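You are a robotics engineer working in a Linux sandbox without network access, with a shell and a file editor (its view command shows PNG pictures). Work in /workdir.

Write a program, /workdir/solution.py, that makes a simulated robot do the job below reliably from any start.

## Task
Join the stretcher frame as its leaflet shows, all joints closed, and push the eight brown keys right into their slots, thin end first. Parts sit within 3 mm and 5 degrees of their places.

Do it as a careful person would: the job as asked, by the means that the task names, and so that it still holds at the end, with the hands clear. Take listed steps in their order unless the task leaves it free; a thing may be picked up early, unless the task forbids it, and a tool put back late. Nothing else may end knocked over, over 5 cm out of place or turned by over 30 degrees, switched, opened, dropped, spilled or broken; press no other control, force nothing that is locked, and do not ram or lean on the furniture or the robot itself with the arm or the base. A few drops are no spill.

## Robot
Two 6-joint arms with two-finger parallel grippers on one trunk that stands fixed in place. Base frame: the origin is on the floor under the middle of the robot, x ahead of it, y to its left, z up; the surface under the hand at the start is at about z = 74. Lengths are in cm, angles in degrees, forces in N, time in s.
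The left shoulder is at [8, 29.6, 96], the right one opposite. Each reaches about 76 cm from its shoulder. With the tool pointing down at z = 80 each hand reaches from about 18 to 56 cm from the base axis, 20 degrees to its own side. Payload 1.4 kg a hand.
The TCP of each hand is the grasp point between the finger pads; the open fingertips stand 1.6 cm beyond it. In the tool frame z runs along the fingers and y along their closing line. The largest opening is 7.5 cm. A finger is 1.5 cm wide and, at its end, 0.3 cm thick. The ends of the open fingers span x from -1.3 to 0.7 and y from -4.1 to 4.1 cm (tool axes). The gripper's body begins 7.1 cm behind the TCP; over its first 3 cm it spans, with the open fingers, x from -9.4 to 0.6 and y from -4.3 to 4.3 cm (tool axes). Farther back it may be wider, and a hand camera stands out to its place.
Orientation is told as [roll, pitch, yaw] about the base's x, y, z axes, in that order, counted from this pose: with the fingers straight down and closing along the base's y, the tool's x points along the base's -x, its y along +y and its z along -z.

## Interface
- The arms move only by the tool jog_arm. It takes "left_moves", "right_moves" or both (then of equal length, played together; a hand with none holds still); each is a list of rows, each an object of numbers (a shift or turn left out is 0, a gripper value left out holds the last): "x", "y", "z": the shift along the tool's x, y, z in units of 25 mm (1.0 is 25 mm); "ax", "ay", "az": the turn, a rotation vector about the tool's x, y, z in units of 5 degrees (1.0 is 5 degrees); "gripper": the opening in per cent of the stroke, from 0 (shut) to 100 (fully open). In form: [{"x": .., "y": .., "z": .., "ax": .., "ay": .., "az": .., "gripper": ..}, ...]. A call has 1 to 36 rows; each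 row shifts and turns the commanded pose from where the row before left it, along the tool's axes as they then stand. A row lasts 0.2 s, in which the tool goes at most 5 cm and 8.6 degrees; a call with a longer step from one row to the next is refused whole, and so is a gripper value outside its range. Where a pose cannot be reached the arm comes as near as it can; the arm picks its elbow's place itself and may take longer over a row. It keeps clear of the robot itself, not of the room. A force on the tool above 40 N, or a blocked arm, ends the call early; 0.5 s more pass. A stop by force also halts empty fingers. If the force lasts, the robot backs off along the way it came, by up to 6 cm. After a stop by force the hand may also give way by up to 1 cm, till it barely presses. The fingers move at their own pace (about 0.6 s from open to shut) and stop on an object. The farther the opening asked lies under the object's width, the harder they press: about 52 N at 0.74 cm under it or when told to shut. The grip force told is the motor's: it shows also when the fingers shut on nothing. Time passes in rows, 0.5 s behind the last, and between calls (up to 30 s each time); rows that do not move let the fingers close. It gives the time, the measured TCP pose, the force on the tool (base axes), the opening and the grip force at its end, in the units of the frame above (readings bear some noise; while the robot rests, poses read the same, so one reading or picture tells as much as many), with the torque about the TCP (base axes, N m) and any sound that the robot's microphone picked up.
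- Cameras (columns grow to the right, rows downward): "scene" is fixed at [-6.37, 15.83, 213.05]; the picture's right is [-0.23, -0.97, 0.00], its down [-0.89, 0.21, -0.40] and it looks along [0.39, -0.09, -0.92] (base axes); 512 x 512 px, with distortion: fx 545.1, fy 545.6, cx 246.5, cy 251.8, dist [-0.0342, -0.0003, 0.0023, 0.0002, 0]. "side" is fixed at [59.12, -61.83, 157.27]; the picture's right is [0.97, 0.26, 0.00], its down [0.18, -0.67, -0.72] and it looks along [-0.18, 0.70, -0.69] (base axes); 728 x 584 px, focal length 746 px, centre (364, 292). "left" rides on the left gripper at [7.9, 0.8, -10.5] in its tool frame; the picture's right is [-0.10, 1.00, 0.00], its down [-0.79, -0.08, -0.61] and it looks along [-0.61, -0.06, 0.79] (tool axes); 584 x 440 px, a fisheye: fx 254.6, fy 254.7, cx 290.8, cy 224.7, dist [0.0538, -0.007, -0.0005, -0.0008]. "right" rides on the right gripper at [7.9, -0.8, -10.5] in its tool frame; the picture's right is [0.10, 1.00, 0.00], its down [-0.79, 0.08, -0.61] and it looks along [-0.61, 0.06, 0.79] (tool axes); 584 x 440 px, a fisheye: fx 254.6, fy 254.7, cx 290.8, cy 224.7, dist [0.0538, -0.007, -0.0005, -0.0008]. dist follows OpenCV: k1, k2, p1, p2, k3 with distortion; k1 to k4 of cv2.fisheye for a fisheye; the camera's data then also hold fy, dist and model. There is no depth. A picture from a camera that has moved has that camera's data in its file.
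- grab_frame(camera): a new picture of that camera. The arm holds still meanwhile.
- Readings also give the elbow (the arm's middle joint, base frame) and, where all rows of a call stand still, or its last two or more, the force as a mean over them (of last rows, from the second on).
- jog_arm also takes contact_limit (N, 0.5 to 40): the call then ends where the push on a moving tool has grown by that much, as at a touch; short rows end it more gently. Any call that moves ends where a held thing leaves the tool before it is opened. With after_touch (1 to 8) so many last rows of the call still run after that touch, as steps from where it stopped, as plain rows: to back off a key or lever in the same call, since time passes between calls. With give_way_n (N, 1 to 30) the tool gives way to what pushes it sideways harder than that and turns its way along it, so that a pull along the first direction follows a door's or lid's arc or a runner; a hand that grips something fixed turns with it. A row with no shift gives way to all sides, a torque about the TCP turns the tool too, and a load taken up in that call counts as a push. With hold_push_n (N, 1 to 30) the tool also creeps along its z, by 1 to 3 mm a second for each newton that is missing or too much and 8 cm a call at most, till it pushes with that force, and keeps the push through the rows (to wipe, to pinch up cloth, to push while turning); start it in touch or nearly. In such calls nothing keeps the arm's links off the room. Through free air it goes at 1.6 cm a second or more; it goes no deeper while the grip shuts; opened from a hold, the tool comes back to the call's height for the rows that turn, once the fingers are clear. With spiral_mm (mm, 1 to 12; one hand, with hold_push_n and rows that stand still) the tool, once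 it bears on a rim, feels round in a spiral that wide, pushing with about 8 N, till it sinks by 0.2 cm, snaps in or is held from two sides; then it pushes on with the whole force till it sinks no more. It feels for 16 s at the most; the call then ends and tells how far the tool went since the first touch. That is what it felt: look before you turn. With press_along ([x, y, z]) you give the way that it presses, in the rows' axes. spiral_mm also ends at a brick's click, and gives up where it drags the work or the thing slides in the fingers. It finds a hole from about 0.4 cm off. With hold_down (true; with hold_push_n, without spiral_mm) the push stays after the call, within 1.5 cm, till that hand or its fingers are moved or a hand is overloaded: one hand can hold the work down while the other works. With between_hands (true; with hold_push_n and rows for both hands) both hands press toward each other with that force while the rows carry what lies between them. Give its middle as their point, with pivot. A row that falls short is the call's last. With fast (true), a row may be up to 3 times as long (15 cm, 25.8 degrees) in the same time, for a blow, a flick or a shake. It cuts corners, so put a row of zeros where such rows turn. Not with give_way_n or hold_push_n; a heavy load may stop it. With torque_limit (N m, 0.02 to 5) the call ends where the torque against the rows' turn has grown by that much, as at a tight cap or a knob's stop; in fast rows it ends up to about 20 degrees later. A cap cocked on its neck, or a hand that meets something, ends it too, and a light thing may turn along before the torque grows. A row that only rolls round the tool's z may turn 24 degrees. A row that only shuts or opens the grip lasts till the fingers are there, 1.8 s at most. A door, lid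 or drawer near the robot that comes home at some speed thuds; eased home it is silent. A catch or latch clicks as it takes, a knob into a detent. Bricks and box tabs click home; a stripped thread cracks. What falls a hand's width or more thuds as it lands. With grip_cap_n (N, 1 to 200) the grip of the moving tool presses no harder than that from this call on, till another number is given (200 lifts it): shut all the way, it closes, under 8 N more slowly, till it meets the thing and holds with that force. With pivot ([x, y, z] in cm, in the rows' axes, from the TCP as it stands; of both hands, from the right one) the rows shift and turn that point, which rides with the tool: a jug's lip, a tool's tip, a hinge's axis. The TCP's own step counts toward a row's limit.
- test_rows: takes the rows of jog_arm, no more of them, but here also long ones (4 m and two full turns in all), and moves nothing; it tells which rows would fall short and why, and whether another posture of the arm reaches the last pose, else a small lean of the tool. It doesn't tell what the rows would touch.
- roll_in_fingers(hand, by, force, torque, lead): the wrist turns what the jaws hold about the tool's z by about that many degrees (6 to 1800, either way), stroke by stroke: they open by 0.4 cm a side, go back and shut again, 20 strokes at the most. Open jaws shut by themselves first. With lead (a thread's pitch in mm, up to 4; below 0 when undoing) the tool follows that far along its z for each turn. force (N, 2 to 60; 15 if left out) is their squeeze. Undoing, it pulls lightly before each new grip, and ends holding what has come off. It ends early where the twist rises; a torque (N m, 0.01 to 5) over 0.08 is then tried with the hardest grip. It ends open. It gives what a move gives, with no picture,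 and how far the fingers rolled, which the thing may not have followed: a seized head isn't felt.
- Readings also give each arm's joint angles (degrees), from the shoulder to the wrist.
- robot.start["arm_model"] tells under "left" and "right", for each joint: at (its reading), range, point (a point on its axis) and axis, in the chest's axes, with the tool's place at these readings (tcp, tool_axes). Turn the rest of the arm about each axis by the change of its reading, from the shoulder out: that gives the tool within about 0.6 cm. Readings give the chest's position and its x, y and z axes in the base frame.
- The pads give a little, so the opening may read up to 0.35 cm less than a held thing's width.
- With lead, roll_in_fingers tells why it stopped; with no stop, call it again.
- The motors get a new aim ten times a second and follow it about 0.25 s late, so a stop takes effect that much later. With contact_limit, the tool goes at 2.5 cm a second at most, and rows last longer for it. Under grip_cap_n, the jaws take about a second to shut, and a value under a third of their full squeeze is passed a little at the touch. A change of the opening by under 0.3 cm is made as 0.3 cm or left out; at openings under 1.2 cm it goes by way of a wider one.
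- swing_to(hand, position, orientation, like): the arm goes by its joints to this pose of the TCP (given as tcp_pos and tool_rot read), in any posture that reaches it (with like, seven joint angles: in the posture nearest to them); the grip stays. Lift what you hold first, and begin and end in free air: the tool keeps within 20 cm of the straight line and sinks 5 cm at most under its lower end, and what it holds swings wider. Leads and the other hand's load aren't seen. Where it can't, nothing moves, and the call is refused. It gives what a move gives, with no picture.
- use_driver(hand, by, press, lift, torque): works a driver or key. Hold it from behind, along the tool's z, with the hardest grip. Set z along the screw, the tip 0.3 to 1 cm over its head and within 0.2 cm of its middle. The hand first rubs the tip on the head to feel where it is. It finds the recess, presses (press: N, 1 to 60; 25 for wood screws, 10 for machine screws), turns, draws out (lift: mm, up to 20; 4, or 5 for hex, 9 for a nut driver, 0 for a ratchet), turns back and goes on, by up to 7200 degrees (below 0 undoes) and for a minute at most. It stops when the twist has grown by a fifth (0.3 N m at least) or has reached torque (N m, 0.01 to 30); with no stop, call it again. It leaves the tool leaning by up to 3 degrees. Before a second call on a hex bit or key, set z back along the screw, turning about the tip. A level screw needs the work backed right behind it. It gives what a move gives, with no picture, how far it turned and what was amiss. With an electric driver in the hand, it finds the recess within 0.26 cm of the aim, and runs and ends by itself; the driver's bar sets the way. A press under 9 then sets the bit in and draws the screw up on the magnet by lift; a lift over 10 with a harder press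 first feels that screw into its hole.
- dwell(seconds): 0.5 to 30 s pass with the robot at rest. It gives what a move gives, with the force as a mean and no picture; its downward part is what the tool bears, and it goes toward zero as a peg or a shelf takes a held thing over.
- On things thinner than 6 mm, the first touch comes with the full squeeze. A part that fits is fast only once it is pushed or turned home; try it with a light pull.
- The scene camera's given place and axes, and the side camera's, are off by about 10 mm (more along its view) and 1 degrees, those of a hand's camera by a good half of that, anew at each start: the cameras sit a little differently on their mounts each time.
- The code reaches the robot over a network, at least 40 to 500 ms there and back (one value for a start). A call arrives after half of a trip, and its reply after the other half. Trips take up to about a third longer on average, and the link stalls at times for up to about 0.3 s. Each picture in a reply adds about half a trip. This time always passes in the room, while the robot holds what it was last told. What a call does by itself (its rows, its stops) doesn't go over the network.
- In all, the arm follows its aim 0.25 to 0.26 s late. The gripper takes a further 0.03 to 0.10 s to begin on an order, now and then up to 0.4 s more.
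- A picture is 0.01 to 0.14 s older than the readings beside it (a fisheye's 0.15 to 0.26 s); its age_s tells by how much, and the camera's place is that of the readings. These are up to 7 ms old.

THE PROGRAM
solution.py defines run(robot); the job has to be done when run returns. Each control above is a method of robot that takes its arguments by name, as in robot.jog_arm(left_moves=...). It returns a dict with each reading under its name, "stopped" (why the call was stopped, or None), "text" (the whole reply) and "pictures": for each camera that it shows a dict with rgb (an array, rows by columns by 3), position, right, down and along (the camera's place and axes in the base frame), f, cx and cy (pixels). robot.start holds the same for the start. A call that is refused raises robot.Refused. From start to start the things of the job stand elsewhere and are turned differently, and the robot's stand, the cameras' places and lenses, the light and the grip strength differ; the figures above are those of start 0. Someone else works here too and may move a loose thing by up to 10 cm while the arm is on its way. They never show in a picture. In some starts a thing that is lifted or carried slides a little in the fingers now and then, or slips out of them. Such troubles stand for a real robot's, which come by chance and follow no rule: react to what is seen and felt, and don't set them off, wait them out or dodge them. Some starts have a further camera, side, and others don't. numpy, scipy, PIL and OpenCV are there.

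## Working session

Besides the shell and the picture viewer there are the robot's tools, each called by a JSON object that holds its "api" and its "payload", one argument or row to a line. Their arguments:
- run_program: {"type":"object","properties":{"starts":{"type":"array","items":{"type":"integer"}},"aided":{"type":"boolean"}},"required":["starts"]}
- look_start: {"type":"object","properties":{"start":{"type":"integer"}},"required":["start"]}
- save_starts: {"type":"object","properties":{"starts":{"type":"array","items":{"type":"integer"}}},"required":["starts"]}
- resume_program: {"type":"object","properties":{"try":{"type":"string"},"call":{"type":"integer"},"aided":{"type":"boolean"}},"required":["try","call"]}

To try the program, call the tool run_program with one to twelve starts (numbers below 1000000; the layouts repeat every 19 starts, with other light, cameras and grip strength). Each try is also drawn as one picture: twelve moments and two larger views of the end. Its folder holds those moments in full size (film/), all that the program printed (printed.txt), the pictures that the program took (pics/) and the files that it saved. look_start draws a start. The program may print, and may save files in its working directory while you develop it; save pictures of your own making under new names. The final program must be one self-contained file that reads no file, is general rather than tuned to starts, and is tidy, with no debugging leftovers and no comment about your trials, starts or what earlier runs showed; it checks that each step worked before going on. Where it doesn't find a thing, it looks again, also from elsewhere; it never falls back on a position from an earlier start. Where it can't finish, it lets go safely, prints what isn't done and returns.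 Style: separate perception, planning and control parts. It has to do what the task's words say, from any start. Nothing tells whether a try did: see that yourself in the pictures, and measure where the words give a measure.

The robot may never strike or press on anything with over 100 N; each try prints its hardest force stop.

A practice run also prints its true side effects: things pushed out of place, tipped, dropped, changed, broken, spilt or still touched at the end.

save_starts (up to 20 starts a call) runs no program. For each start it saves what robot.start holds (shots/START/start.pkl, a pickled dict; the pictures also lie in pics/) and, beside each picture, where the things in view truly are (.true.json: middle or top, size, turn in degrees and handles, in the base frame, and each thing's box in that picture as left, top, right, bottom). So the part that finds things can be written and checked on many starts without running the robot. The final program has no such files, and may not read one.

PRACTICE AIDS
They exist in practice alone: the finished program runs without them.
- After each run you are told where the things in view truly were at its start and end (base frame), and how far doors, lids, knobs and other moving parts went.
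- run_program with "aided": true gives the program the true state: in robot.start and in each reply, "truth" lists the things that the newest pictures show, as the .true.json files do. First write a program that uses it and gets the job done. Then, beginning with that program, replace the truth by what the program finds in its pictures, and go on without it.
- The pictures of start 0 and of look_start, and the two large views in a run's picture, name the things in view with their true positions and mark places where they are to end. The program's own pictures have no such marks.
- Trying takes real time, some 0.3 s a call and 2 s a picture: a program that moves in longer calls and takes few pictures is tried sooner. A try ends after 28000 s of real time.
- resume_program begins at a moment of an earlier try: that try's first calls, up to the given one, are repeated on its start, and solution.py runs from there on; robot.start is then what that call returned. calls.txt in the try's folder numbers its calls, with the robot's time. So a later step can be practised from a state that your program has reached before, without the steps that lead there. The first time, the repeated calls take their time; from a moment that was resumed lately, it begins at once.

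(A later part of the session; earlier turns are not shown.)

```bash
cd /workdir && cat src/60_plan.py; cat dev/harness.py | head -150
```

```text
# ======================================================================================
# Planning: where to build, how to get each part there, and where to look from
# ======================================================================================

REGRASP = 3.0       # the cost of laying a part down and taking it again

Grasp = namedtuple("Grasp", "name hold cost blockers")
Pull = namedtuple("Pull", "name hold length result cost blockers")


class Route:
    """The cheapest way to get a part to one of some goals, by way of free spots; without goals, to any free spot.

    A goal is a list of poses that the part passes in one hold; it is carried to the first of them.
    """

    def __init__(self, planner, thing, goals=(), clear=()):
        self.hands, self.thing, self.goals = planner.world.hands, thing, np.array(goals)
        self.space = space = planner.space(thing)
        upright, self.holds = holds_for(thing.shape)
        self.spots, price = planner.spots(thing.shape, space, clear)
        places = np.array([space.free_holds(hand, self.spots, upright) for hand in self.hands.values()])
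        self.goal_space = planner.space(*planner.world.keys) if thing.shape is KEY else space
        final = np.full((len(HANDS), len(upright.costs)), np.inf)
        if len(goals):
            final = np.min([[self.goal_space.free_holds(hand, self.goals, upright, least).max(1).min(0)
                             for hand in self.hands.values()] for least in (LEAST_MARGIN, DARING)], 0)
        self.to_go = np.full(len(price), np.inf) if len(goals) else price
        for _ in range(3):
            by_spot = (places + self.to_go[:, None]).min(1, initial=np.inf)
            if len(goals):
                onward = np.minimum(final, by_spot)
                self.to_go = (places + onward[:, None]).min((0, 2)) + REGRASP + price
        repeats = len(self.holds.costs) // len(upright.costs)
        may_finish = (self.holds.skews == 0) | (thing.shape is not KEY)
        self.onward = np.minimum(np.where(may_finish, np.tile(final, repeats), np.inf), np.tile(by_spot, repeats))
        self.to_go = self.to_go + 0.02 * np.linalg.norm(self.spots[:, :2, 3] - thing.pose[:2, 3], axis=1)

    def grasp(self, most_skew):
        """The best hold to begin with, or None if the part can't be taken where it lies."""
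        options = []
        for (name, hand), onward in zip(self.hands.items(), self.onward):
            cost, touched = self.space.rate_holds(hand, self.thing.pose, self.holds)
            cost = np.where(np.abs(self.holds.skews) > most_skew, np.inf, cost + onward)
            best = cost.argmin()
            options.append(Grasp(name, self.holds[best], cost[best], self.space.named(touched[best])))
        best = min(options, key=lambda option: option.cost)
        return best if np.isfinite(best.cost) else None

    def destination(self, name, may_finish):
        """With the part in hand: where to take it, the path, and whether that is a goal."""
        hand, to_tool = self.hands[name], inverse(self.thing.grip)
        options = []
        for least in (0.0, DARING) if may_finish and len(self.goals) else ():
            cost, touched = self.goal_space.rate(hand, self.goals @ to_tool, hand.opening + 1.3, least)
            cost = np.where(touched, np.inf, cost).max(1)
            options += [(cost[k], self.goals[k, 0], True) for k in np.argsort(cost)[:6]]
        cost, touched = self.space.rate(hand, shifted(self.spots @ to_tool, 0.4 * UP), hand.opening + 1.3, 1.0)
        cost = np.where(touched, np.inf, cost) + self.to_go
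        options += [(cost[k], self.spots[k], False) for k in np.argsort(cost)[:12]]
        for cost, where, is_goal in sorted(options, key=lambda option: option[0]):
            path = self.space.carry(hand, self.thing, where) if np.isfinite(cost) else None
            if path:
                return where, path, is_goal
        raise Setback("no way to carry the part on")


class Planner:
    """Chooses the frame's site, holds, pulls and viewpoints from what is believed."""

    def __init__(self, eyes):
        self.eyes, self.world = eyes, eyes.world
        self.site = None        # the stamped bar's pose in the finished frame
        self.wait = LEAST_WAIT  # how far from it the other long bar waits
        self.viewed = []        # where the hands' cameras have looked from
        self.shunned = []       # the hands and poses at which something went wrong

    def space(self, *without):
        things = [thing for thing in self.world.things if thing not in without]
        fixed = [thing for thing in things if thing in self.world.joined or thing.shape is RACK]
        return Space(self.eyes.terrain, [thing for thing in things if thing not in fixed], fixed, self.shunned[-12:])

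    def choose_site(self):
        """Finds the place on the bare bench at which the hands do all the joining and keying most easily."""
        space = Space(self.eyes.terrain, fixed=[self.world.rack])
        sites = flat(*lattice(np.arange(42, 64, 0.75), np.arange(-34, 35, 2), [BAR_Z], 90 + np.arange(-12, 13, 4)).T)
        around = lattice(np.linspace(-22.5, 22.5, 31), np.linspace(-4, LEAST_WAIT + 1.5, 18), [0])
        cells = cells_of(apply(sites, around))
        sites = sites[(space.bench[cells] & (space.hard[cells] <= TABLE_Z)).all(1)]
        if not len(sites):
            raise Setback("no room on the bench for the frame")
        longs = [Body(LONG, home) for home in (pose(), CLOSING_HOME)]
        shorts = [Body(SHORT, home) for home in SHORT_HOMES]
        tasks = [(bar.pose, holds_for(bar.shape)[0]) for bar in longs + shorts + [Body(LONG, flat(0, LEAST_WAIT, 0, 180))]]
        for slot in slots_of(longs, shorts):
            tasks += [(slot.key_at(KEY_ENTRY + 0.6), holds_for(KEY)[0]), (slot.key_at(KEY_HOME), squeezes_for(slot.corner))]
        cost = np.zeros(len(sites))
        for where, holds in tasks:
            each = [space.rate_holds(hand, sites @ where, holds)[0].min(1) for hand in self.world.hands.values()]
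            cost += np.minimum(np.min(each, 0), 50)
        cost += 0.05 * np.abs(np.degrees(np.arctan2(sites[:, 1, 0], sites[:, 0, 0])) - 90)
        self.site, self.wait = sites[cost.argmin()], LEAST_WAIT
        while self.wait < LEAST_WAIT + 2:
            beyond = self.waiting_place() @ pose((0, -0.5, 0))
            cells = cells_of(apply(beyond @ pose((0, -0.5, 0)), footprint(LONG)))
            reached = min(space.rate_holds(hand, beyond, holds_for(LONG)[0])[0].min() for hand in self.world.hands.values())
            if not (space.bench[cells] & (space.hard[cells] <= TABLE_Z)).all() or reached > 3:
                break
            self.wait += 0.25
        return cost.min()

    def lanes(self):
        """The strips in which the three short pieces are laid down and slid home."""
        return [Zone(self.site @ flat(at, FRAME_DEPTH / 2 + STAGING_GAP, 0, 90), np.array([9.3, 3.9]))
                for at in (CORNER_AT, 0, -CORNER_AT)]

    def waiting_place(self):
        return self.site @ flat(0, self.wait, 0, 180)

    def spots(self, shape, space, clear):
        """Free level poses for a part outside the zones to keep clear, and a price for each."""
        rows = lattice(CORNER_AT / 6 * np.arange(-22, 23), self.wait / 8 * np.arange(-4, 11),
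                       [rest_height(shape) - BAR_Z], np.arange(0, 360, 30))
        spots = level(self.site, BAR_Z) @ flat(*rows.T)
        points = apply(spots, footprint(shape))
        cells = cells_of(points)
        room = space.room()[cells].min(1)
        wider = [Zone(zone.pose, zone.half + 0.25) for zone in clear]
        free = space.bench[cells].all(1) & (room > (1.8 if shape is KEY else 0.2)) & ~within(points, wider)
        price = 0.4 * np.maximum(3 - room, 0)
        if shape is not KEY:
            later = self.lanes() + zones_at(LONG, self.site, 0.55) + zones_at(LONG, self.waiting_place(), 0.55)
            price += 2.0 * sum(within(points, [zone]) for zone in later)
        return spots[free], price[free]

    def lying_in(self, zones, *without):
        """The loose parts that reach into these zones."""
        return [thing for thing in self.space(*without).things if within(apply(thing.pose, footprint(thing.shape)), zones)]

    def hold_for(self, poses, holds, *without):
        """The best hold that serves at all of these poses of a part; if it must be, close to the arm's limits."""
        space, options = self.space(*without), []
        for (name, hand), least in itertools.product(self.world.hands.items(), (LEAST_MARGIN, DARING)):
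            cost, touched = space.rate_holds(hand, np.array(poses), holds, least)
            best = cost.max(0).argmin()
            bits = np.bitwise_or.reduce(touched[:, best])
            options.append(Grasp(name, holds[best], cost[:, best].max(), space.named(bits)))
        best = min(options, key=lambda option: option.cost)
        if not np.isfinite(best.cost):
            raise Setback("no hand reaches the part")
        return best

    def drift(self, frame):
        """How far the frame has been pushed beyond its site, to the stamped bar's side."""
        return (self.site - frame.stamped.pose)[:3, 3] @ self.site[:3, 1]

    def press_for(self, frame):
        """The long bar by which to press the frame shut, the hold, and how far to push on toward the site."""
        drift, options = self.drift(frame), []
        for bar, side, price in ((frame.closing, -1, 0.0), (frame.stamped, 1, 1.0 - 4 * drift)):
            farther = np.clip(side * drift - 1.0, 0, 4)
            with contextlib.suppress(Setback):
                grasp = self.hold_for([bar.pose, bar.pose @ pose((0, 0.8 + farther, 0))], holds_for(LONG)[0], bar)
                options.append((grasp.cost + price, bar, grasp, farther))
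        if not options:
            raise Setback("no hand reaches the frame")
        return min(options, key=lambda option: option[0])[1:]

    def tipping_for(self, bar, side):
        """The poses through which a bar that lies on its side is best tipped upright, and the zones to clear for it."""
        loose = self.space(bar).things
        space = self.space(bar, *loose)
        spots, _ = self.spots(bar.shape, space, ())
        swept = lattice(np.linspace(-1, 1, 21) * bar.shape.half[0], side * np.array([1.5, 3.5, 5.5]), [0])
        cells = cells_of(apply(spots, swept))
        spots = spots[(space.bench[cells] & (space.room()[cells] > 0.5)).all(1)]
        zones = [Zone(pose((0, side * 1.5, 0)), bar.shape.half[:2] + (0.8, 3.5)), Zone(pose((0, side * 6, 0)), (11, 8.5))]
        cost = 0.05 * np.linalg.norm(spots[:, :2, 3] - bar.pose[:2, 3], axis=1)
        for thing in loose:
            cost += 2 * REGRASP * within(apply(np.linalg.inv(spots) @ thing.pose, footprint(thing.shape)), zones)
        last = tipped(bar.shape, side, TIPPING)
        way = shifted([pose(), tipped(bar.shape, side, TIPPING / 2), last, last @ pose(6 * UP)], np.outer((0, 0.5, 0.5, 0.5), UP))
        chosen, holds = np.argsort(cost)[:900], holds_for(bar.shape)[0]
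        cost = cost[chosen] + np.min([(space.free_holds(hand, spots[chosen, None] @ way, holds).max(1)
                                       + np.minimum(space.free_holds(hand, bar.pose, holds), 5 * REGRASP)).min(1)
                                      for hand in self.world.hands.values()], 0)
        if not np.isfinite(cost.min(initial=np.inf)):
            raise Setback("no room to tip a bar upright")
        spot = spots[chosen[cost.argmin()]]
        return spot @ way, [Zone(spot @ zone.pose, np.array(zone.half)) for zone in zones]

    def drag_for(self, key):
        """Where to drag a key that can't be taken as it lies, and the touch for that."""
        space = self.space(key)
        steps = lattice(np.arange(-4, 5), np.arange(-4, 5), [0])
        ways = shifted(np.tile(key.pose, (4, len(steps), 1, 1)), np.linspace(0.25, 1, 4)[:, None, None] * steps)
        room = space.room()[cells_of(apply(ways, footprint(KEY)))]
        cost = np.min([space.free_holds(hand, ways[-1], holds_for(KEY)[1]).min(1) for hand in self.world.hands.values()], 0)
        cost += 0.5 * np.linalg.norm(steps, axis=1) + 20 * (room == 0).mean((0, 2)) - np.minimum(room[-1].min(1), 3)
        if not np.isfinite(cost.min()):
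            raise Setback("a key can't be taken where it lies")
        return self.hold_for([key.pose, ways[-1, cost.argmin()]], key_touches(), key), steps[cost.argmin()]

    def rake_for(self, stray):
        """A hold and a way for the fingertips that lead across a stray key toward free space."""
        room, options = self.space().room(), []
        for angle, height in itertools.product(range(0, 360, 30), (0.7, RACK_TOP)):
            across = (stray @ flat(0, 0, 0, angle))[:3, 0]
            along = abs(across @ stray[:3, 0])
            offsets = np.linspace(-1.4 - 2 * along, 1.5, 4)
            way = shifted(np.tile(level(stray, TABLE_Z + height), (4, 1, 1)), np.outer(offsets, across))
            with contextlib.suppress(Setback):
                grasp = self.hold_for(way, key_touches())
                beyond = min(room[cells_of(stray[:3, 3] + 4 * across)], 3)
                options.append((grasp.cost + 4 * along + 8 * height - beyond, grasp, way))
        if not options:
            raise Setback("a key can't be reached where it lies")
        return min(options, key=lambda option: option[0])[1:]

    def pull_for(self, bar, most_skew):
        """The best way to draw a bar that lies too far off toward an arm."""
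        space, hooks, holds = self.space(bar), hooks_for(bar.shape), holds_for(bar.shape)[1]
        allowed = np.abs(holds.skews) <= most_skew
        places, sides = np.round(hooks.tools[:, :3, :] @ (0.1, 0, 0.6, 1), 1)[:, 0], np.sign(hooks.skews)
        options = []
        for name, hand in self.world.hands.items():
            side = np.sign((bar.pose[:3, 3] - hand.kinematics.base) @ bar.pose[:3, 1])
            cost, touched = space.rate_holds(hand, bar.pose @ pose((0, 0.3 * side, 0)), hooks)
            for at, length in itertools.product(np.unique(places), (2.5, 4.5, 7.0)):
                best = np.where((places == at) & (sides == side), cost, np.inf).argmin()
                poses = [bar.pose @ drawn(bar.shape, at, -side * part) for part in np.linspace(0.5, length + 0.7, 5)]
                if not np.isfinite(cost[best]) or places[best] != at or abs(yaw_of(inverse(bar.pose) @ poses[-1])) > 30:
                    continue
                cells = cells_of(apply(np.array(poses), footprint(bar.shape)))
                if not space.bench[cells].all() or (space.hard[cells] > TABLE_Z).any():
                    continue
                result = bar.pose @ drawn(bar.shape, at, -side * length)
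                after = min(min(space.rate_holds(other, result, holds)[0][allowed].min(),
                                14 - 0.3 * min(other.margins(result @ holds.tools[allowed]).max(), 0))
                            for other in self.world.hands.values())
                bits = touched[best] | np.bitwise_or.reduce(space.labels[cells], None)
                options.append(Pull(name, hooks[best], length, result,
                                    cost[best] + after + BLOCKED * (bits != 0), space.named(bits)))
        if not options:
            raise Setback("a part lies out of reach")
        return min(options, key=lambda option: option.cost)

    def viewpoint(self, points, normal, names=HANDS, height=86.0):
        """The hand and pose from which to see these points of a face best, other than those used lately."""
        space, options = self.space(), []
        for name in names:
            hand = self.world.hands[name]
            tools = shifted(view_poses(), (*hand.kinematics.base[:2], height))
            cameras = tools @ hand.mount
            rays = points - cameras[:, None, :3, 3]
            pixels = hand.lens.pixels(rays @ cameras[:, :3, :3])
            fingers = Body(gripper_shape(7.5, 0.6), inverse(hand.mount), rides=True)
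            clear = cv2.erode((hand.lens.usable & ~silhouette(hand.lens, [fingers]).astype(bool)).astype(np.uint8), disc(12))
            facing = np.maximum(-unit(rays) @ normal, 0)
            worth = (sample(clear, pixels) * facing ** 1.5 * 25 / np.maximum(np.linalg.norm(rays, axis=-1), 20)).mean(1)
            cost = space.rate(hand, tools, 7.5, 6.0)[0] + 50 * (space.rise(hand_at(tools, 7.5), 2.5) > 0)
            for used in self.viewed[-5:]:
                cost += 8 * np.exp(-np.linalg.norm(cameras[:, :3, 3] - used, axis=1) / 6)
            score = worth - 0.03 * cost
            options.append((score.max(), name, tools[score.argmax()]))
        _, name, tool = max(options, key=lambda option: option[0])
        self.viewed.append((tool @ self.world.hands[name].mount)[:3, 3])
        return name, tool


def drawn(shape, at, length):
    """How a bar moves, in its own frame, when it is drawn sideways at this place: off its middle, it swings."""
    if at == 0:
        return pose((0, length, 0))
    arm = np.sign(at) * np.hypot(at, 0.95 * shape.half[0])
    return flat(at - arm, 0, 0, np.degrees(length / arm)) @ pose((arm - at, 0, 0))


@functools.cache
def view_poses():
    """Poses to look from, about an arm's base and at height 0."""
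    rows = lattice(np.arange(24, 65, 6), np.arange(-70, 71, 10), (-90, -45, 0, 45, 90), (0, 20, 40))
    return np.array([flat(0, 0, 0, swing) @ pose((radius, 0, 0), rot((0, -lean, 0)) @ rot((0, 0, yaw)) @ TOOL_DOWN)
                     for radius, swing, yaw, lean in rows])


# ---------------- development harness (not part of the final program) ----------------
import pickle,time,json,io,os,sys,traceback
np.set_printoptions(precision=2,suppress=True,linewidth=200)
LOG=open('log.txt','w',buffering=1)
def say(*a): print(*a,file=LOG)
def pp(p):
    e=Rotation.from_matrix(p[:3,:3]).as_euler('xyz',degrees=True);return f'[{p[0,3]:.2f} {p[1,3]:.2f} {p[2,3]:.2f}|{e[0]:.1f} {e[1]:.1f} {e[2]:.1f}]'
class Spy:
    def __init__(s,robot): s.robot=robot;s.n=0;s.start=robot.start;s.Refused=robot.Refused;s.last=robot.start;s.truth=None
    def __getattr__(s,name):
        f=getattr(s.robot,name)
        def g(**k):
            s.n+=1;r=f(**k);s.truth=r.get('truth') or s.truth
            if name=='jog_arm':
                s.last=r;h='left' if 'left_moves' in k else 'right'
                extra=[l for l in r['text'].split('\n') if l and not l.startswith(('left_','right_','chest','clock','left joints','right joints','stops so far','truth'))]
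                say(f"      #{s.n} {h[0]} n={len(k[h+'_moves'])} t={r['clock']} p={r[h+'_tcp_pos']} r={r[h+'_tool_rot']} F={r[h+'_ft_force']} w={r[h+'_grip_width']} g={r[h+'_grip_force']}",'EVENT '+str(extra) if extra else '')
            return r
        return g
R_LONG,R_SHORT,R_BRACE=ROLLED.values()
SHAPES=dict(LONG=LONG,SHORT=SHORT,BRACE=BRACE,KEY=KEY,RACK=RACK,R_LONG=R_LONG,R_SHORT=R_SHORT,R_BRACE=R_BRACE)
class _P(pickle.Pickler):
    def persistent_id(s,o):
        if isinstance(o,Spy): return ('robot',)
        if isinstance(o,Shape):
            for k,v in SHAPES.items():
                if v is o: return ('g',k)
        if isinstance(o,type) and globals().get(o.__name__) is o and o.__module__==World.__module__: return ('g',o.__name__)
class _U(pickle.Unpickler):
    def persistent_load(s,p): return s.robot if p[0]=='robot' else globals()[p[1]]
JOB=None;SPY=None
def nm(t):
    W=JOB.world
    return {LONG:'S' if t is max(W.longs,key=lambda b:b.stamp) else 'L',SHORT:'s',BRACE:'b',KEY:'k',RACK:'r'}[t.shape.kind]+str(W.all.index(t))+('R' if t.shape is not t.shape.kind else '')
def show(a):
    if isinstance(a,Thing): return nm(a)+(pp(a.pose) if a.pose is not None else '')
    if isinstance(a,Arm): return a.name
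    if isinstance(a,Hold): z=a.tool[:3,2];return f'hold(at{a.tool[0,3]+1.6*z[0]:.1f} flip{int(a.tool[0,0]>0)} p{np.degrees(np.arcsin(z[0])):.0f} sk{a.skew})'
    if isinstance(a,(Grasp,Pull)): return a.name+' '+show(a.hold)+f' c{a.cost:.1f}'
    if isinstance(a,Slot): return f'slot({nm(a.bar)},{a.at})'
    if isinstance(a,np.ndarray): return pp(a) if a.shape==(4,4) else str(a.mean(0)) if a.ndim==2 else str(a)
    if isinstance(a,(str,float,int)): return str(a)
    return ''
def truth_of(t):
    names={LONG:'stretcher bar',SHORT:'short',BRACE:'brace',KEY:'canvas key',RACK:'key rest'}
    c=[x for x in SPY.truth or [] if names[t.shape.kind] in x['name'] and (t.shape.kind is not LONG or 'short' not in x['name'])]
    if not c: return ''
    x=min(c,key=lambda x:norm(x['centre']-t.pose[:3,3]));return f" T{x['centre']} {x['yaw']}"
def dump(view,name):
    im=cv2.resize(view.rgb.astype(np.uint8)[...,::-1],None,fx=2,fy=2,interpolation=cv2.INTER_CUBIC)
    o=getattr(view,'outline',None)
    if o is not None and hasattr(o,'target'):
        for p,k in zip(o.target-o.error[:,None]*o.normals,o.good):
            cv2.circle(im,tuple(np.rint(((p+.5)*2-.5)*16).astype(int).tolist()),14,(255,0,0) if k else (0,0,255),-1,cv2.LINE_AA,4)
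    os.makedirs('fit',exist_ok=True);cv2.imwrite(f'fit/{name}.jpg',im,[1,80])
def trace_calls(cls,names,indent):
    for name in names:
        def make(name,f):
            def g(self,*a,**k):
                say(indent+name,*filter(None,map(show,a)));return f(self,*a,**k)
            return g
        setattr(cls,name,make(name,getattr(cls,name)))
trace_calls(Skills,'survey view take lay pull slide line_up ease straighten glide enter follow_slot gauge aim squeeze put_down press square_up drag tip_over rake seek draw_out'.split(),'  ')
trace_calls(Job,['bring','close_up'],' ')
_look=Eyes.look
def look(self,camera):
    t=time.process_time();v=_look(self,camera);W=self.world;dump(v,f'{SPY.n:03d}_{camera}')
    out=f'    look {SPY.n} {camera} {time.process_time()-t:.1f}s '+' '.join(f'{nm(t)}:{t.matched}/{t.shown}'+('' if t in v.seen else '!') for t in W.things if t.shown>5 and (t.shape is not KEY or t.holder or t.share<.6))
    out+=''.join(' LOST '+nm(t) for t in W.all if t.lost)
    F=JOB.frame
    for t in W.things:
        if t.holder:
            out+=f'\n      held {nm(t)} {pp(t.pose)} grip {pp(t.grip)}{truth_of(t)}'
            if F and t in F.homes and F.lined_up(t,7): out+=f' misfit {np.array(F.misfit(t))} off {F.off_line(t):.2f} S {pp(F.stamped.pose)}'
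            if F and t.shape is LONG and F.entered(F.closing): out+=f' RACK {F.racking():.2f} gap {F.widest_gap():.2f}'
            if F and t.shape is KEY:
                s=min(F.slots,key=lambda s:norm(s.tip_of(t)))
                if norm(s.tip_of(t))<4: out+=f' tip {s.tip_of(t)} open {F.openness():.2f}'
    say(out);return v
Eyes.look=look
_note=Job.note
def note(self,e):
    say('SETBACK',SPY.n,e,[f.name for f in traceback.extract_tb(e.__traceback__)][1:]);_note(self,e)
Job.note=note
def status():
    F=JOB.frame
    if not F: return ' '.join(f'{nm(t)}({t.pose[0,3]:.1f},{t.pose[1,3]:.1f},{yaw_of(t.pose):.0f})f{t.facing:.1f}' for t in JOB.world.longs+JOB.world.pieces if not t.lost)
    return ' '.join(f'{nm(b)}{np.array(F.misfit(b))}' for b in F.homes if F.lined_up(b,7))+' keys '+' '.join(f'{s.tip_of(F.key_in(s))[0]:.2f}' for s in F.slots if F.key_in(s))
_find=Job.find_parts
def find_parts(self):
    say(f'STEP {SPY.n} t={SPY.last["clock"]}',status());os.makedirs('ck',exist_ok=True)
    with open(f'ck/{SPY.n:04d}.pkl','wb') as f: _P(f).dump((SPY.n,self))
    if globals().get('STOP_AT') and SPY.n>STOP_AT: raise GiveUp('dev stop')
    return _find(self)
Job.find_parts=find_parts
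def verdict(tr):
    g=lambda w:[np.array(x['centre'][:2]) for x in tr if w(x['name'])]
    try:
        S,=g(lambda n:'stamped' in n);L,=g(lambda n:n.startswith('long'));a,b=g(lambda n:'short' in n);u=unit(a-b)
        return f'gap {norm(L-S)-16.8:.2f} rack {(L-S)@u:.2f}'
    except Exception as e: return repr(e)
def run(robot):
    global JOB,SPY
    SPY=Spy(robot);t=time.time()
    try:
        if globals().get('RESUME'):
            u=_U(open(RESUME,'rb'));u.robot=SPY;SPY.n,JOB=u.load()
        else: JOB=Job(SPY)
        JOB.run();say('END',SPY.n,status(),f'{time.time()-t:.0f}s cpu {time.process_time():.0f}')
        tr=robot.grab_frame(camera="scene").get("truth")
        if tr: say("TRUE",verdict(tr))
    except Exception:
        say('CRASH',traceback.format_exc());print('CRASH')
```

```bash
cd /workdir && grep -nE "^(STEP|SETBACK|END|TRUE)" runs/038_start70/log.txt | cut -c1-230 | sed -n 30,140p
```

```text
297:STEP 204 t=361.3 s4[-0.01  0.68 -0.45] L2[ 0.6   6.69 -3.69] keys 
306:SETBACK 210 stopped in row 7 (left hand): the force on the tool changed by as much as was asked; the commanded pose now lies on the row's line, as far along as the tool got ['<genexpr>', 'join', 'g', 'bring', 'g', 'take', 'des
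309:STEP 212 t=371.1 s4[ 0.01  0.65 -0.45] L2[ 0.67  6.57 -3.73] keys 
316:SETBACK 216 stopped in row 5 (left hand): the force on the tool changed by as much as was asked; the commanded pose now lies on the row's line, as far along as the tool got ['<genexpr>', 'join', 'g', 'bring', 'g', 'take', 'des
319:STEP 218 t=379.6 s4[ 0.01  0.7  -0.49] L2[ 0.64  6.71 -3.72] keys 
328:SETBACK 224 stopped in row 6 (left hand): the force on the tool changed by as much as was asked; the commanded pose now lies on the row's line, as far along as the tool got ['<genexpr>', 'join', 'g', 'bring', 'g', 'take', 'des
331:STEP 226 t=394.2 s4[ 0.01  0.71 -0.51] L2[ 0.64  6.71 -3.76] keys 
340:SETBACK 232 stopped in row 5 (left hand): the force on the tool changed by as much as was asked; the commanded pose now lies on the row's line, as far along as the tool got ['<genexpr>', 'join', 'g', 'bring', 'g', 'take', 'des
343:STEP 234 t=409.0 s4[ 0.01  0.7  -0.48] L2[ 0.65  6.72 -3.7 ] keys 
351:SETBACK 239 stopped in row 5 (left hand): the force on the tool changed by as much as was asked; the commanded pose now lies on the row's line, as far along as the tool got ['<genexpr>', 'join', 'g', 'bring', 'g', 'take', 'des
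354:STEP 241 t=417.4 s4[-0.01  0.68 -0.44] L2[ 0.6   6.69 -3.66] keys 
363:SETBACK 247 stopped in row 6 (left hand): the force on the tool changed by as much as was asked; the commanded pose now lies on the row's line, as far along as the tool got ['<genexpr>', 'join', 'g', 'bring', 'g', 'take', 'des
366:STEP 249 t=432.1 s4[-0.01  0.68 -0.44] L2[ 0.6   6.69 -3.65] keys 
375:SETBACK 255 stopped in row 7 (left hand): the force on the tool changed by as much as was asked; the commanded pose now lies on the row's line, as far along as the tool got ['<genexpr>', 'join', 'g', 'bring', 'g', 'take', 'des
378:STEP 257 t=447.2 s4[-0.    0.68 -0.45] L2[ 0.61  6.69 -3.66] keys 
388:SETBACK 264 stopped in row 5 (left hand): the force on the tool changed by as much as was asked; the commanded pose now lies on the row's line, as far along as the tool got ['<genexpr>', 'join', 'g', 'bring', 'g', 'take', 'des
391:STEP 266 t=462.4 s4[ 0.01  0.69 -0.47] L2[ 0.65  6.7  -3.7 ] keys 
399:SETBACK 271 stopped in row 5 (left hand): the force on the tool changed by as much as was asked; the commanded pose now lies on the row's line, as far along as the tool got ['<genexpr>', 'join', 'g', 'bring', 'g', 'take', 'des
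402:STEP 273 t=476.1 s4[-0.01  0.67 -0.43] L2[ 0.59  6.69 -3.63] keys 
409:SETBACK 277 stopped in row 6 (left hand): the force on the tool changed by as much as was asked; the commanded pose now lies on the row's line, as far along as the tool got ['<genexpr>', 'join', 'g', 'bring', 'g', 'take', 'des
412:STEP 279 t=485.2 s4[ 0.    0.66 -0.42] L2[ 0.63  6.66 -3.62] keys 
422:SETBACK 286 stopped in row 5 (left hand): the force on the tool changed by as much as was asked; the commanded pose now lies on the row's line, as far along as the tool got ['<genexpr>', 'join', 'g', 'bring', 'g', 'take', 'des
425:STEP 288 t=495.2 s4[ 0.    0.66 -0.41] L2[ 0.61  6.67 -3.58] keys 
433:SETBACK 293 stopped in row 6 (left hand): the force on the tool changed by as much as was asked; the commanded pose now lies on the row's line, as far along as the tool got ['<genexpr>', 'join', 'g', 'bring', 'g', 'take', 'des
436:STEP 295 t=503.9 s4[-0.    0.68 -0.43] L2[ 0.61  6.69 -3.63] keys 
445:SETBACK 301 stopped in row 7 (left hand): the force on the tool changed by as much as was asked; the commanded pose now lies on the row's line, as far along as the tool got ['<genexpr>', 'join', 'g', 'bring', 'g', 'take', 'des
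448:STEP 303 t=513.9 s4[-0.    0.7  -0.47] L2[ 0.62  6.71 -3.7 ] keys 
456:SETBACK 308 stopped in row 6 (left hand): the force on the tool changed by as much as was asked; the commanded pose now lies on the row's line, as far along as the tool got ['<genexpr>', 'join', 'g', 'bring', 'g', 'take', 'des
459:STEP 310 t=522.9 s4[ 0.02  0.68 -0.45] L2[ 0.67  6.69 -3.65] keys 
467:SETBACK 315 stopped in row 5 (left hand): the force on the tool changed by as much as was asked; the commanded pose now lies on the row's line, as far along as the tool got ['<genexpr>', 'join', 'g', 'bring', 'g', 'take', 'des
470:STEP 317 t=532.3 s4[ 0.01  0.69 -0.47] L2[ 0.65  6.71 -3.67] keys 
478:SETBACK 322 stopped in row 7 (left hand): the force on the tool changed by as much as was asked; the commanded pose now lies on the row's line, as far along as the tool got ['<genexpr>', 'join', 'g', 'bring', 'g', 'take', 'des
481:STEP 324 t=546.6 s4[ 0.    0.7  -0.48] L2[ 0.64  6.72 -3.71] keys 
489:SETBACK 329 stopped in row 7 (left hand): the force on the tool changed by as much as was asked; the commanded pose now lies on the row's line, as far along as the tool got ['<genexpr>', 'join', 'g', 'bring', 'g', 'take', 'des
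492:STEP 331 t=561.3 s4[ 0.01  0.71 -0.51] L2[ 0.67  6.72 -3.74] keys 
502:SETBACK 338 the fingers are blocked ['<genexpr>', 'join', 'g', 'bring', 'g', 'take', 'descend']
505:STEP 340 t=575.9 s4[ 0.03  0.74 -0.57] L2[ 0.72  6.76 -3.82] keys 
509:STEP 342 t=580.6 s4[-0.04  0.65 -0.39] L2[ 0.66  6.71 -3.66] keys 
513:STEP 344 t=585.3 s4[-0.01  0.66 -0.42] L2[ 0.64  6.68 -3.61] keys 
517:STEP 346 t=591.3 s4[-0.01  0.65 -0.39] L2[ 0.63  6.67 -3.59] keys 
521:STEP 348 t=594.4 s4[-0.01  0.64 -0.33] L2[ 0.63  6.67 -3.61] keys 
525:STEP 350 t=599.9 s4[-0.01  0.64 -0.32] L2[ 0.63  6.67 -3.59] keys 
529:STEP 352 t=604.3 s4[-0.01  0.64 -0.33] L2[ 0.63  6.67 -3.58] keys 
533:STEP 354 t=609.2 s4[-0.01  0.64 -0.33] L2[ 0.63  6.67 -3.58] keys 
538:STEP 357 t=618.9 s4[ 0.01  0.66 -0.36] L2[ 0.62  6.66 -3.55] keys 
542:STEP 359 t=624.0 s4[ 0.01  0.67 -0.37] L2[ 0.62  6.66 -3.56] keys 
546:STEP 361 t=629.7 s4[ 0.01  0.66 -0.36] L2[ 0.62  6.66 -3.55] keys 
556:SETBACK 368 the bar lies on another face ['<genexpr>', 'join', 'g', 'bring', 'g', 'take', 'feel_side']
562:STEP 372 t=647.3 s4[ 0.01  0.69 -0.41] L2[ 0.62  6.69 -3.63] keys 
566:STEP 374 t=653.1 s4[ 0.    0.67 -0.37] L2[ 0.61  6.66 -3.57] keys 
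590:STEP 392 t=687.5 s4[ 0.04  0.67 -0.32] L2[ 0.61  6.67 -3.59] keys 
614:STEP 410 t=713.6 s4[ 0.08  0.68 -0.3 ] L2[ 0.61  6.66 -3.59] keys 
638:STEP 428 t=744.2 s4[-0.02  0.63 -0.32] s5[-0.04  2.81 -0.11] L2[ 0.59  6.63 -3.51] keys 
643:STEP 431 t=757.1 s4[-0.02  0.64 -0.35] s5[-0.03  2.81 -0.16] L2[ 0.6   6.63 -3.54] keys 
692:STEP 466 t=805.9 s4[-0.05  0.64 -0.11] s5[ 0.01 -0.19  0.04] L2[ 0.65  6.73 -3.36] keys 
718:STEP 486 t=836.2 s4[ 0.04  0.65 -0.39] s5[-0.    0.05  0.06] b3[-0.01  2.78  0.11] L2[ 0.64  6.67 -3.29] keys 
761:STEP 515 t=871.5 s4[ 0.1   0.96 -1.11] s5[ 0.12  0.2  -0.64] b3[ 0.03  0.03 -0.23] L2[ 0.79  6.92 -3.56] keys 
769:STEP 520 t=889.7 s4[ 0.14  1.   -1.08] s5[ 0.11  0.2  -0.55] b3[ 0.07  0.05 -0.18] L2[ 0.9   6.96 -3.66] keys 
800:STEP 541 t=918.0 s4[ 0.03  0.01 -0.32] s5[ 0.14  0.23 -0.49] b3[ 0.03  0.14 -0.26] keys 
809:STEP 547 t=940.9 s4[ 0.04  0.04 -0.2 ] s5[ 0.03  0.26 -0.37] b3[-0.    0.16 -0.24] keys 
875:STEP 596 t=1005.6 s4[-0.04  0.01 -0.08] s5[-0.04  0.09 -0.08] b3[-0.14  0.08  0.37] L2[0.02 0.22 0.04] keys 
884:STEP 601 t=1021.0 s4[-0.08  0.05  0.28] s5[-0.    0.07  0.2 ] b3[-0.06  0.05  0.26] L2[-0.04  0.18  0.04] keys 
886:STEP 601 t=1021.0 s4[-0.08  0.05  0.28] s5[-0.    0.07  0.2 ] b3[-0.06  0.05  0.26] L2[-0.04  0.18  0.04] keys 
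914:STEP 623 t=1053.2 s4[-0.08 -0.    0.35] s5[-0.04  0.09  0.34] b3[-0.04  0.01  0.43] L2[-0.18  0.14  0.09] keys 
966:STEP 660 t=1120.3 s4[-0.21  0.03  0.23] s5[-0.05  0.1   0.19] b3[-0.17  0.02  0.31] L2[-0.1   0.14  0.04] keys 1.59
983:STEP 675 t=1145.1 s4[-0.24  0.03  0.37] s5[-0.08  0.2   0.51] b3[-0.2   0.07  0.46] L2[-0.18  0.25  0.03] keys 2.37
1036:STEP 713 t=1213.8 s4[-0.03  0.22  0.06] s5[0.14 0.18 0.41] b3[ 0.08  0.19 -0.14] L2[-0.07  0.25 -0.15] keys 2.38 1.90
1050:STEP 725 t=1237.2 s4[-0.07  0.09  0.45] s5[0.13 0.27 0.76] b3[0.06 0.17 0.21] L2[-0.15  0.25  0.36] keys 2.38 2.37
1105:STEP 764 t=1307.5 s4[-0.03  0.11 -0.06] s5[ 0.2   0.18 -0.16] b3[ 0.07  0.1  -0.32] L2[-0.05  0.24 -0.01] keys 2.38 2.37 1.55
1119:STEP 776 t=1330.7 s4[-0.02  0.13  0.11] s5[ 0.21  0.27 -0.  ] b3[0.06 0.16 0.23] L2[-0.04  0.33 -0.05] keys 2.38 2.37 2.40
1145:STEP 796 t=1359.8 s4[-0.03  0.09  0.03] s5[ 0.21  0.22 -0.01] b3[0.06 0.12 0.21] L2[-0.05  0.27 -0.05] keys 2.38 2.37 2.40
1206:STEP 840 t=1440.9 s4[-0.09  0.09  0.03] s5[ 0.06  0.11 -0.01] b3[-0.04  0.11 -0.03] L2[ 0.06  0.23 -0.08] keys 2.38 2.37 2.42 2.01
1219:STEP 851 t=1463.0 s4[-0.16  0.07  0.01] s5[-0.04  0.05  0.11] b3[-0.1   0.08 -0.07] L2[-0.07  0.22 -0.29] keys 2.38 2.37 2.42 2.41
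1265:SETBACK 884 stopped in row 9 (right hand): the held thing left the tool; the commanded pose is now the measured one ['<genexpr>', 'key_up', 'g', 'bring', '<lambda>', 'g', 'enter', 'g', 'follow_slot', 'wiggle', 'play', 'send']
1269:STEP 887 t=1529.2 s4[-0.07  0.15  0.24] s5[0.01 0.05 0.04] b3[0.04 0.13 0.33] L2[-0.06  0.26 -0.53] keys 2.38 2.38 2.40 2.42
1273:STEP 889 t=1532.6 s4[-0.07  0.15  0.21] s5[0.02 0.05 0.06] b3[0.02 0.17 0.17] L2[-0.05  0.26 -0.51] keys 2.38 2.38 2.40 2.42
1278:STEP 891 t=1536.4 s4[-0.07  0.15  0.19] s5[0.07 0.07 0.06] b3[0.04 0.17 0.1 ] L2[-0.05  0.27 -0.49] keys 2.38 2.38 2.40 2.42
1312:STEP 922 t=1576.7 s4[-0.06  0.15  0.06] s5[ 0.17  0.09 -0.23] b3[ 0.07  0.17 -0.18] L2[-0.03  0.29 -0.37] keys 2.38 2.38 2.39 2.42
1366:STEP 959 t=1643.8 s4[-0.04  0.29 -0.01] s5[ 0.2   0.09 -0.37] b3[ 0.1   0.23 -0.29] L2[ 0.01  0.36 -0.63] keys 2.37 2.37 2.39 2.42 1.87
1385:STEP 976 t=1671.9 s4[ 0.03  0.37 -0.37] s5[ 0.27  0.1  -0.61] b3[ 0.16  0.3  -0.75] L2[ 0.12  0.4  -0.65] keys 2.37 2.37 2.38 2.42 2.42
1439:STEP 1013 t=1739.5 s4[ 0.05  0.39 -0.41] s5[ 0.32  0.15 -0.56] b3[ 0.19  0.35 -0.69] L2[ 0.15  0.49 -0.73] keys 2.37 2.37 2.38 2.42 2.42 1.71
1453:STEP 1025 t=1762.9 s4[ 0.13  0.35 -0.95] s5[ 0.4   0.09 -0.84] b3[ 0.24  0.36 -1.1 ] L2[ 0.28  0.48 -0.81] keys 2.37 2.37 2.38 2.42 2.41 2.41
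1487:STEP 1053 t=1798.9 s4[ 0.16  0.37 -1.02] s5[ 0.42  0.07 -0.91] b3[ 0.26  0.35 -1.17] L2[ 0.31  0.46 -0.91] keys 2.37 2.37 2.38 2.42 2.41 2.41
1543:STEP 1093 t=1874.3 s4[ 0.08  0.35 -0.84] s5[ 0.1   0.15 -0.67] b3[-0.01  0.4  -0.87] L2[ 0.17  0.55 -0.58] keys 2.56 2.37 2.39 2.41 2.41 2.42 1.83
1557:STEP 1105 t=1897.4 s4[ 0.02  0.34 -0.84] s5[ 0.09  0.09 -0.74] b3[ 0.04  0.43 -0.66] L2[ 0.18  0.59 -0.4 ] keys 2.57 2.37 2.39 2.42 2.41 2.41 2.41
1586:STEP 1128 t=1936.6 s4[ 0.09  0.37 -0.55] s5[ 0.1   0.16 -0.65] b3[ 0.13  0.45 -0.56] L2[ 0.14  0.64 -0.41] keys 2.57 2.37 2.39 2.42 2.40 2.41 2.42
1634:STEP 1160 t=2001.5 s4[ 0.08  0.37 -0.6 ] s5[ 0.09  0.17 -0.51] b3[ 0.03  0.45 -0.63] L2[ 0.14  0.61 -0.42] keys 2.34 2.37 2.39 2.42 2.40 2.40 2.42 1.84
1648:STEP 1172 t=2024.9 s4[ 0.04  0.36 -0.53] s5[ 0.1   0.27 -0.72] b3[ 0.06  0.51 -0.69] L2[ 0.17  0.64 -0.26] keys 2.34 2.37 2.39 2.42 2.40 2.40 2.42 2.40
1657:STEP 1177 t=2042.3 s4[ 0.09  0.35 -0.46] s5[ 0.08  0.24 -0.68] b3[ 0.09  0.49 -0.66] L2[ 0.15  0.65 -0.38] keys 2.35 2.37 2.39 2.42 2.40 2.40 2.41 2.40
1703:STEP 1213 t=2089.2 s4[-0.01  0.02  0.2 ] s5[0.05 0.12 0.14] b3[-0.06  0.09 -0.07] L2[0.01 0.19 0.02] keys 2.34 2.37 2.39 2.42 2.40 2.40 2.42 2.41
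1724:STEP 1229 t=2107.7 s4[-0.05  0.03  0.36] s5[0.02 0.11 0.11] b3[-0.09  0.04  0.07] L2[-0.04  0.18 -0.03] keys 2.34 2.37 2.39 2.42 2.40 2.40 2.42 2.41
1746:STEP 1246 t=2127.3 s4[-0.05  0.06  0.45] s5[-0.01  0.08 -0.03] b3[-0.08  0.06  0.02] L2[-0.05  0.16 -0.07] keys 2.34 2.37 2.39 2.42 2.40 2.40 2.42 2.41
1767:STEP 1262 t=2145.9 s4[-0.07  0.03  0.47] s5[-0.02  0.1   0.12] b3[-0.12  0.08  0.32] L2[-0.09  0.18 -0.03] keys 2.34 2.37 2.39 2.41 2.40 2.40 2.42 2.41
1807:STEP 1294 t=2179.8 s4[-0.02  0.   -0.12] s5[-0.03  0.11 -0.04] b3[-0.1   0.07  0.04] L2[-0.01  0.15  0.02] keys 2.34 2.37 2.39 2.41 2.40 2.40 2.41 2.41
1842:STEP 1321 t=2207.8 s4[-0.02 -0.04 -0.26] s5[-0.04  0.11  0.08] b3[-0.09  0.06  0.13] L2[0.15 0.16 0.16] keys 2.34 2.37 2.39 2.36 2.40 2.40 2.41 2.41
1864:STEP 1338 t=2228.4 s4[ 0.01 -0.02 -0.55] s5[-0.05  0.11 -0.04] b3[-0.11  0.08  0.18] L2[0.13 0.2  0.05] keys 2.34 2.37 2.39 2.37 2.40 2.40 2.41 2.41
1889:STEP 1358 t=2251.5 s4[ 0.03  0.01 -0.19] s5[0.05 0.12 0.31] b3[-0.03  0.1   0.43] L2[ 0.18  0.25 -0.07] keys 2.34 2.37 2.39 2.37 2.40 2.40 2.41 2.42
1920:STEP 1382 t=2278.9 s4[ 0.02 -0.12 -0.98] s5[-0.07  0.12 -0.02] b3[-0.1   0.05  0.22] L2[0.12 0.15 0.19] keys 2.34 2.37 2.39 2.36 2.40 2.40 2.41 2.42
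1955:STEP 1409 t=2306.9 s4[ 0.04 -0.11 -1.01] s5[-0.06  0.12 -0.02] b3[-0.09  0.07  0.02] L2[0.35 0.16 0.11] keys 2.34 2.37 2.39 2.36 2.40 2.40 2.41 2.42
1978:STEP 1427 t=2328.0 s4[ 0.02 -0.06 -0.75] s5[-0.08  0.13 -0.  ] b3[-0.12  0.06  0.28] L2[0.29 0.21 0.08] keys 2.34 2.37 2.39 2.36 2.40 2.40 2.41 2.42
2005:STEP 1449 t=2351.9 s4[ 0.05 -0.   -0.74] s5[-0.02  0.11 -0.24] b3[-0.05  0.08  0.23] L2[0.36 0.23 0.02] keys 2.46 2.37 2.39 2.36 2.40 2.40 2.41 2.42
2042:STEP 1478 t=2383.8 s4[ 0.12 -0.14 -1.92] s5[-0.03  0.12 -0.47] b3[-0.05  0.08  0.07] L2[0.51 0.18 0.19] keys 2.46 2.37 2.39 2.33 2.40 2.40 2.41 2.42
2065:STEP 1496 t=2405.9 s4[ 0.04 -0.06 -1.01] s5[-0.11  0.11  0.02] b3[-0.11  0.07  0.37] L2[ 0.41  0.22 -0.01] keys 2.45 2.37 2.39 2.35 2.40 2.40 2.41 2.42
2097:STEP 1521 t=2433.2 s4[ 0.08 -0.17 -2.11] s5[-0.13  0.11 -0.27] b3[-0.14  0.11  0.7 ] L2[0.53 0.27 0.14] keys 2.45 2.37 2.39 2.34 2.40 2.40 2.41 2.42
2126:STEP 1543 t=2458.3 s4[ 0.1  -0.12 -1.71] s5[-0.1   0.13 -0.05] b3[-0.1   0.06  0.57] L2[0.57 0.21 0.03] keys 2.45 2.37 2.39 2.32 2.40 2.40 2.41 2.42
2158:STEP 1568 t=2486.3 s4[ 0.14 -0.12 -1.97] s5[-0.01  0.05 -1.76] b3[-0.09  0.08  0.6 ] L2[0.58 0.21 0.05] keys 2.06 2.37 2.39 2.31 2.40 2.40 2.41 2.42
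2167:STEP 1573 t=2505.1 s4[-0.11  0.11  0.42] s5[-0.07  0.12  0.35] b3[-0.05  0.07  0.41] L2[ 0.6   0.24 -0.  ] keys 2.07 2.37 2.39 2.30 2.40 2.40 2.41 2.41
2197:STEP 1596 t=2540.2 s4[ 0.1  -0.13 -1.73] s5[-0.08  0.14  0.07] b3[-0.11  0.1   0.66] L2[ 0.58  0.26 -0.01] keys 2.08 2.37 2.39 2.30 2.40 2.40 2.41 2.40
2206:STEP 1601 t=2556.2 s4[-0.14  0.07  0.84] s5[-0.08  0.12  0.63] b3[-0.11  0.06  0.91] L2[ 0.5   0.22 -0.  ] keys 2.06 2.37 2.39 2.31 2.40 2.40 2.41 2.40
2234:STEP 1623 t=2590.2 s4[ 0.15 -0.08 -2.13] s5[ 0.    0.07 -1.53] b3[-0.11  0.09  0.64] L2[ 0.57  0.24 -0.04] keys 2.05 2.37 2.39 2.30 2.40 2.40 2.40 2.39
2243:STEP 1628 t=2609.3 s4[-0.13  0.08  0.79] s5[-0.09  0.14  0.47] b3[-0.05  0.1   0.88] L2[0.55 0.23 0.05] keys 2.05 2.37 2.39 2.30 2.40 2.41 2.40 2.38
```

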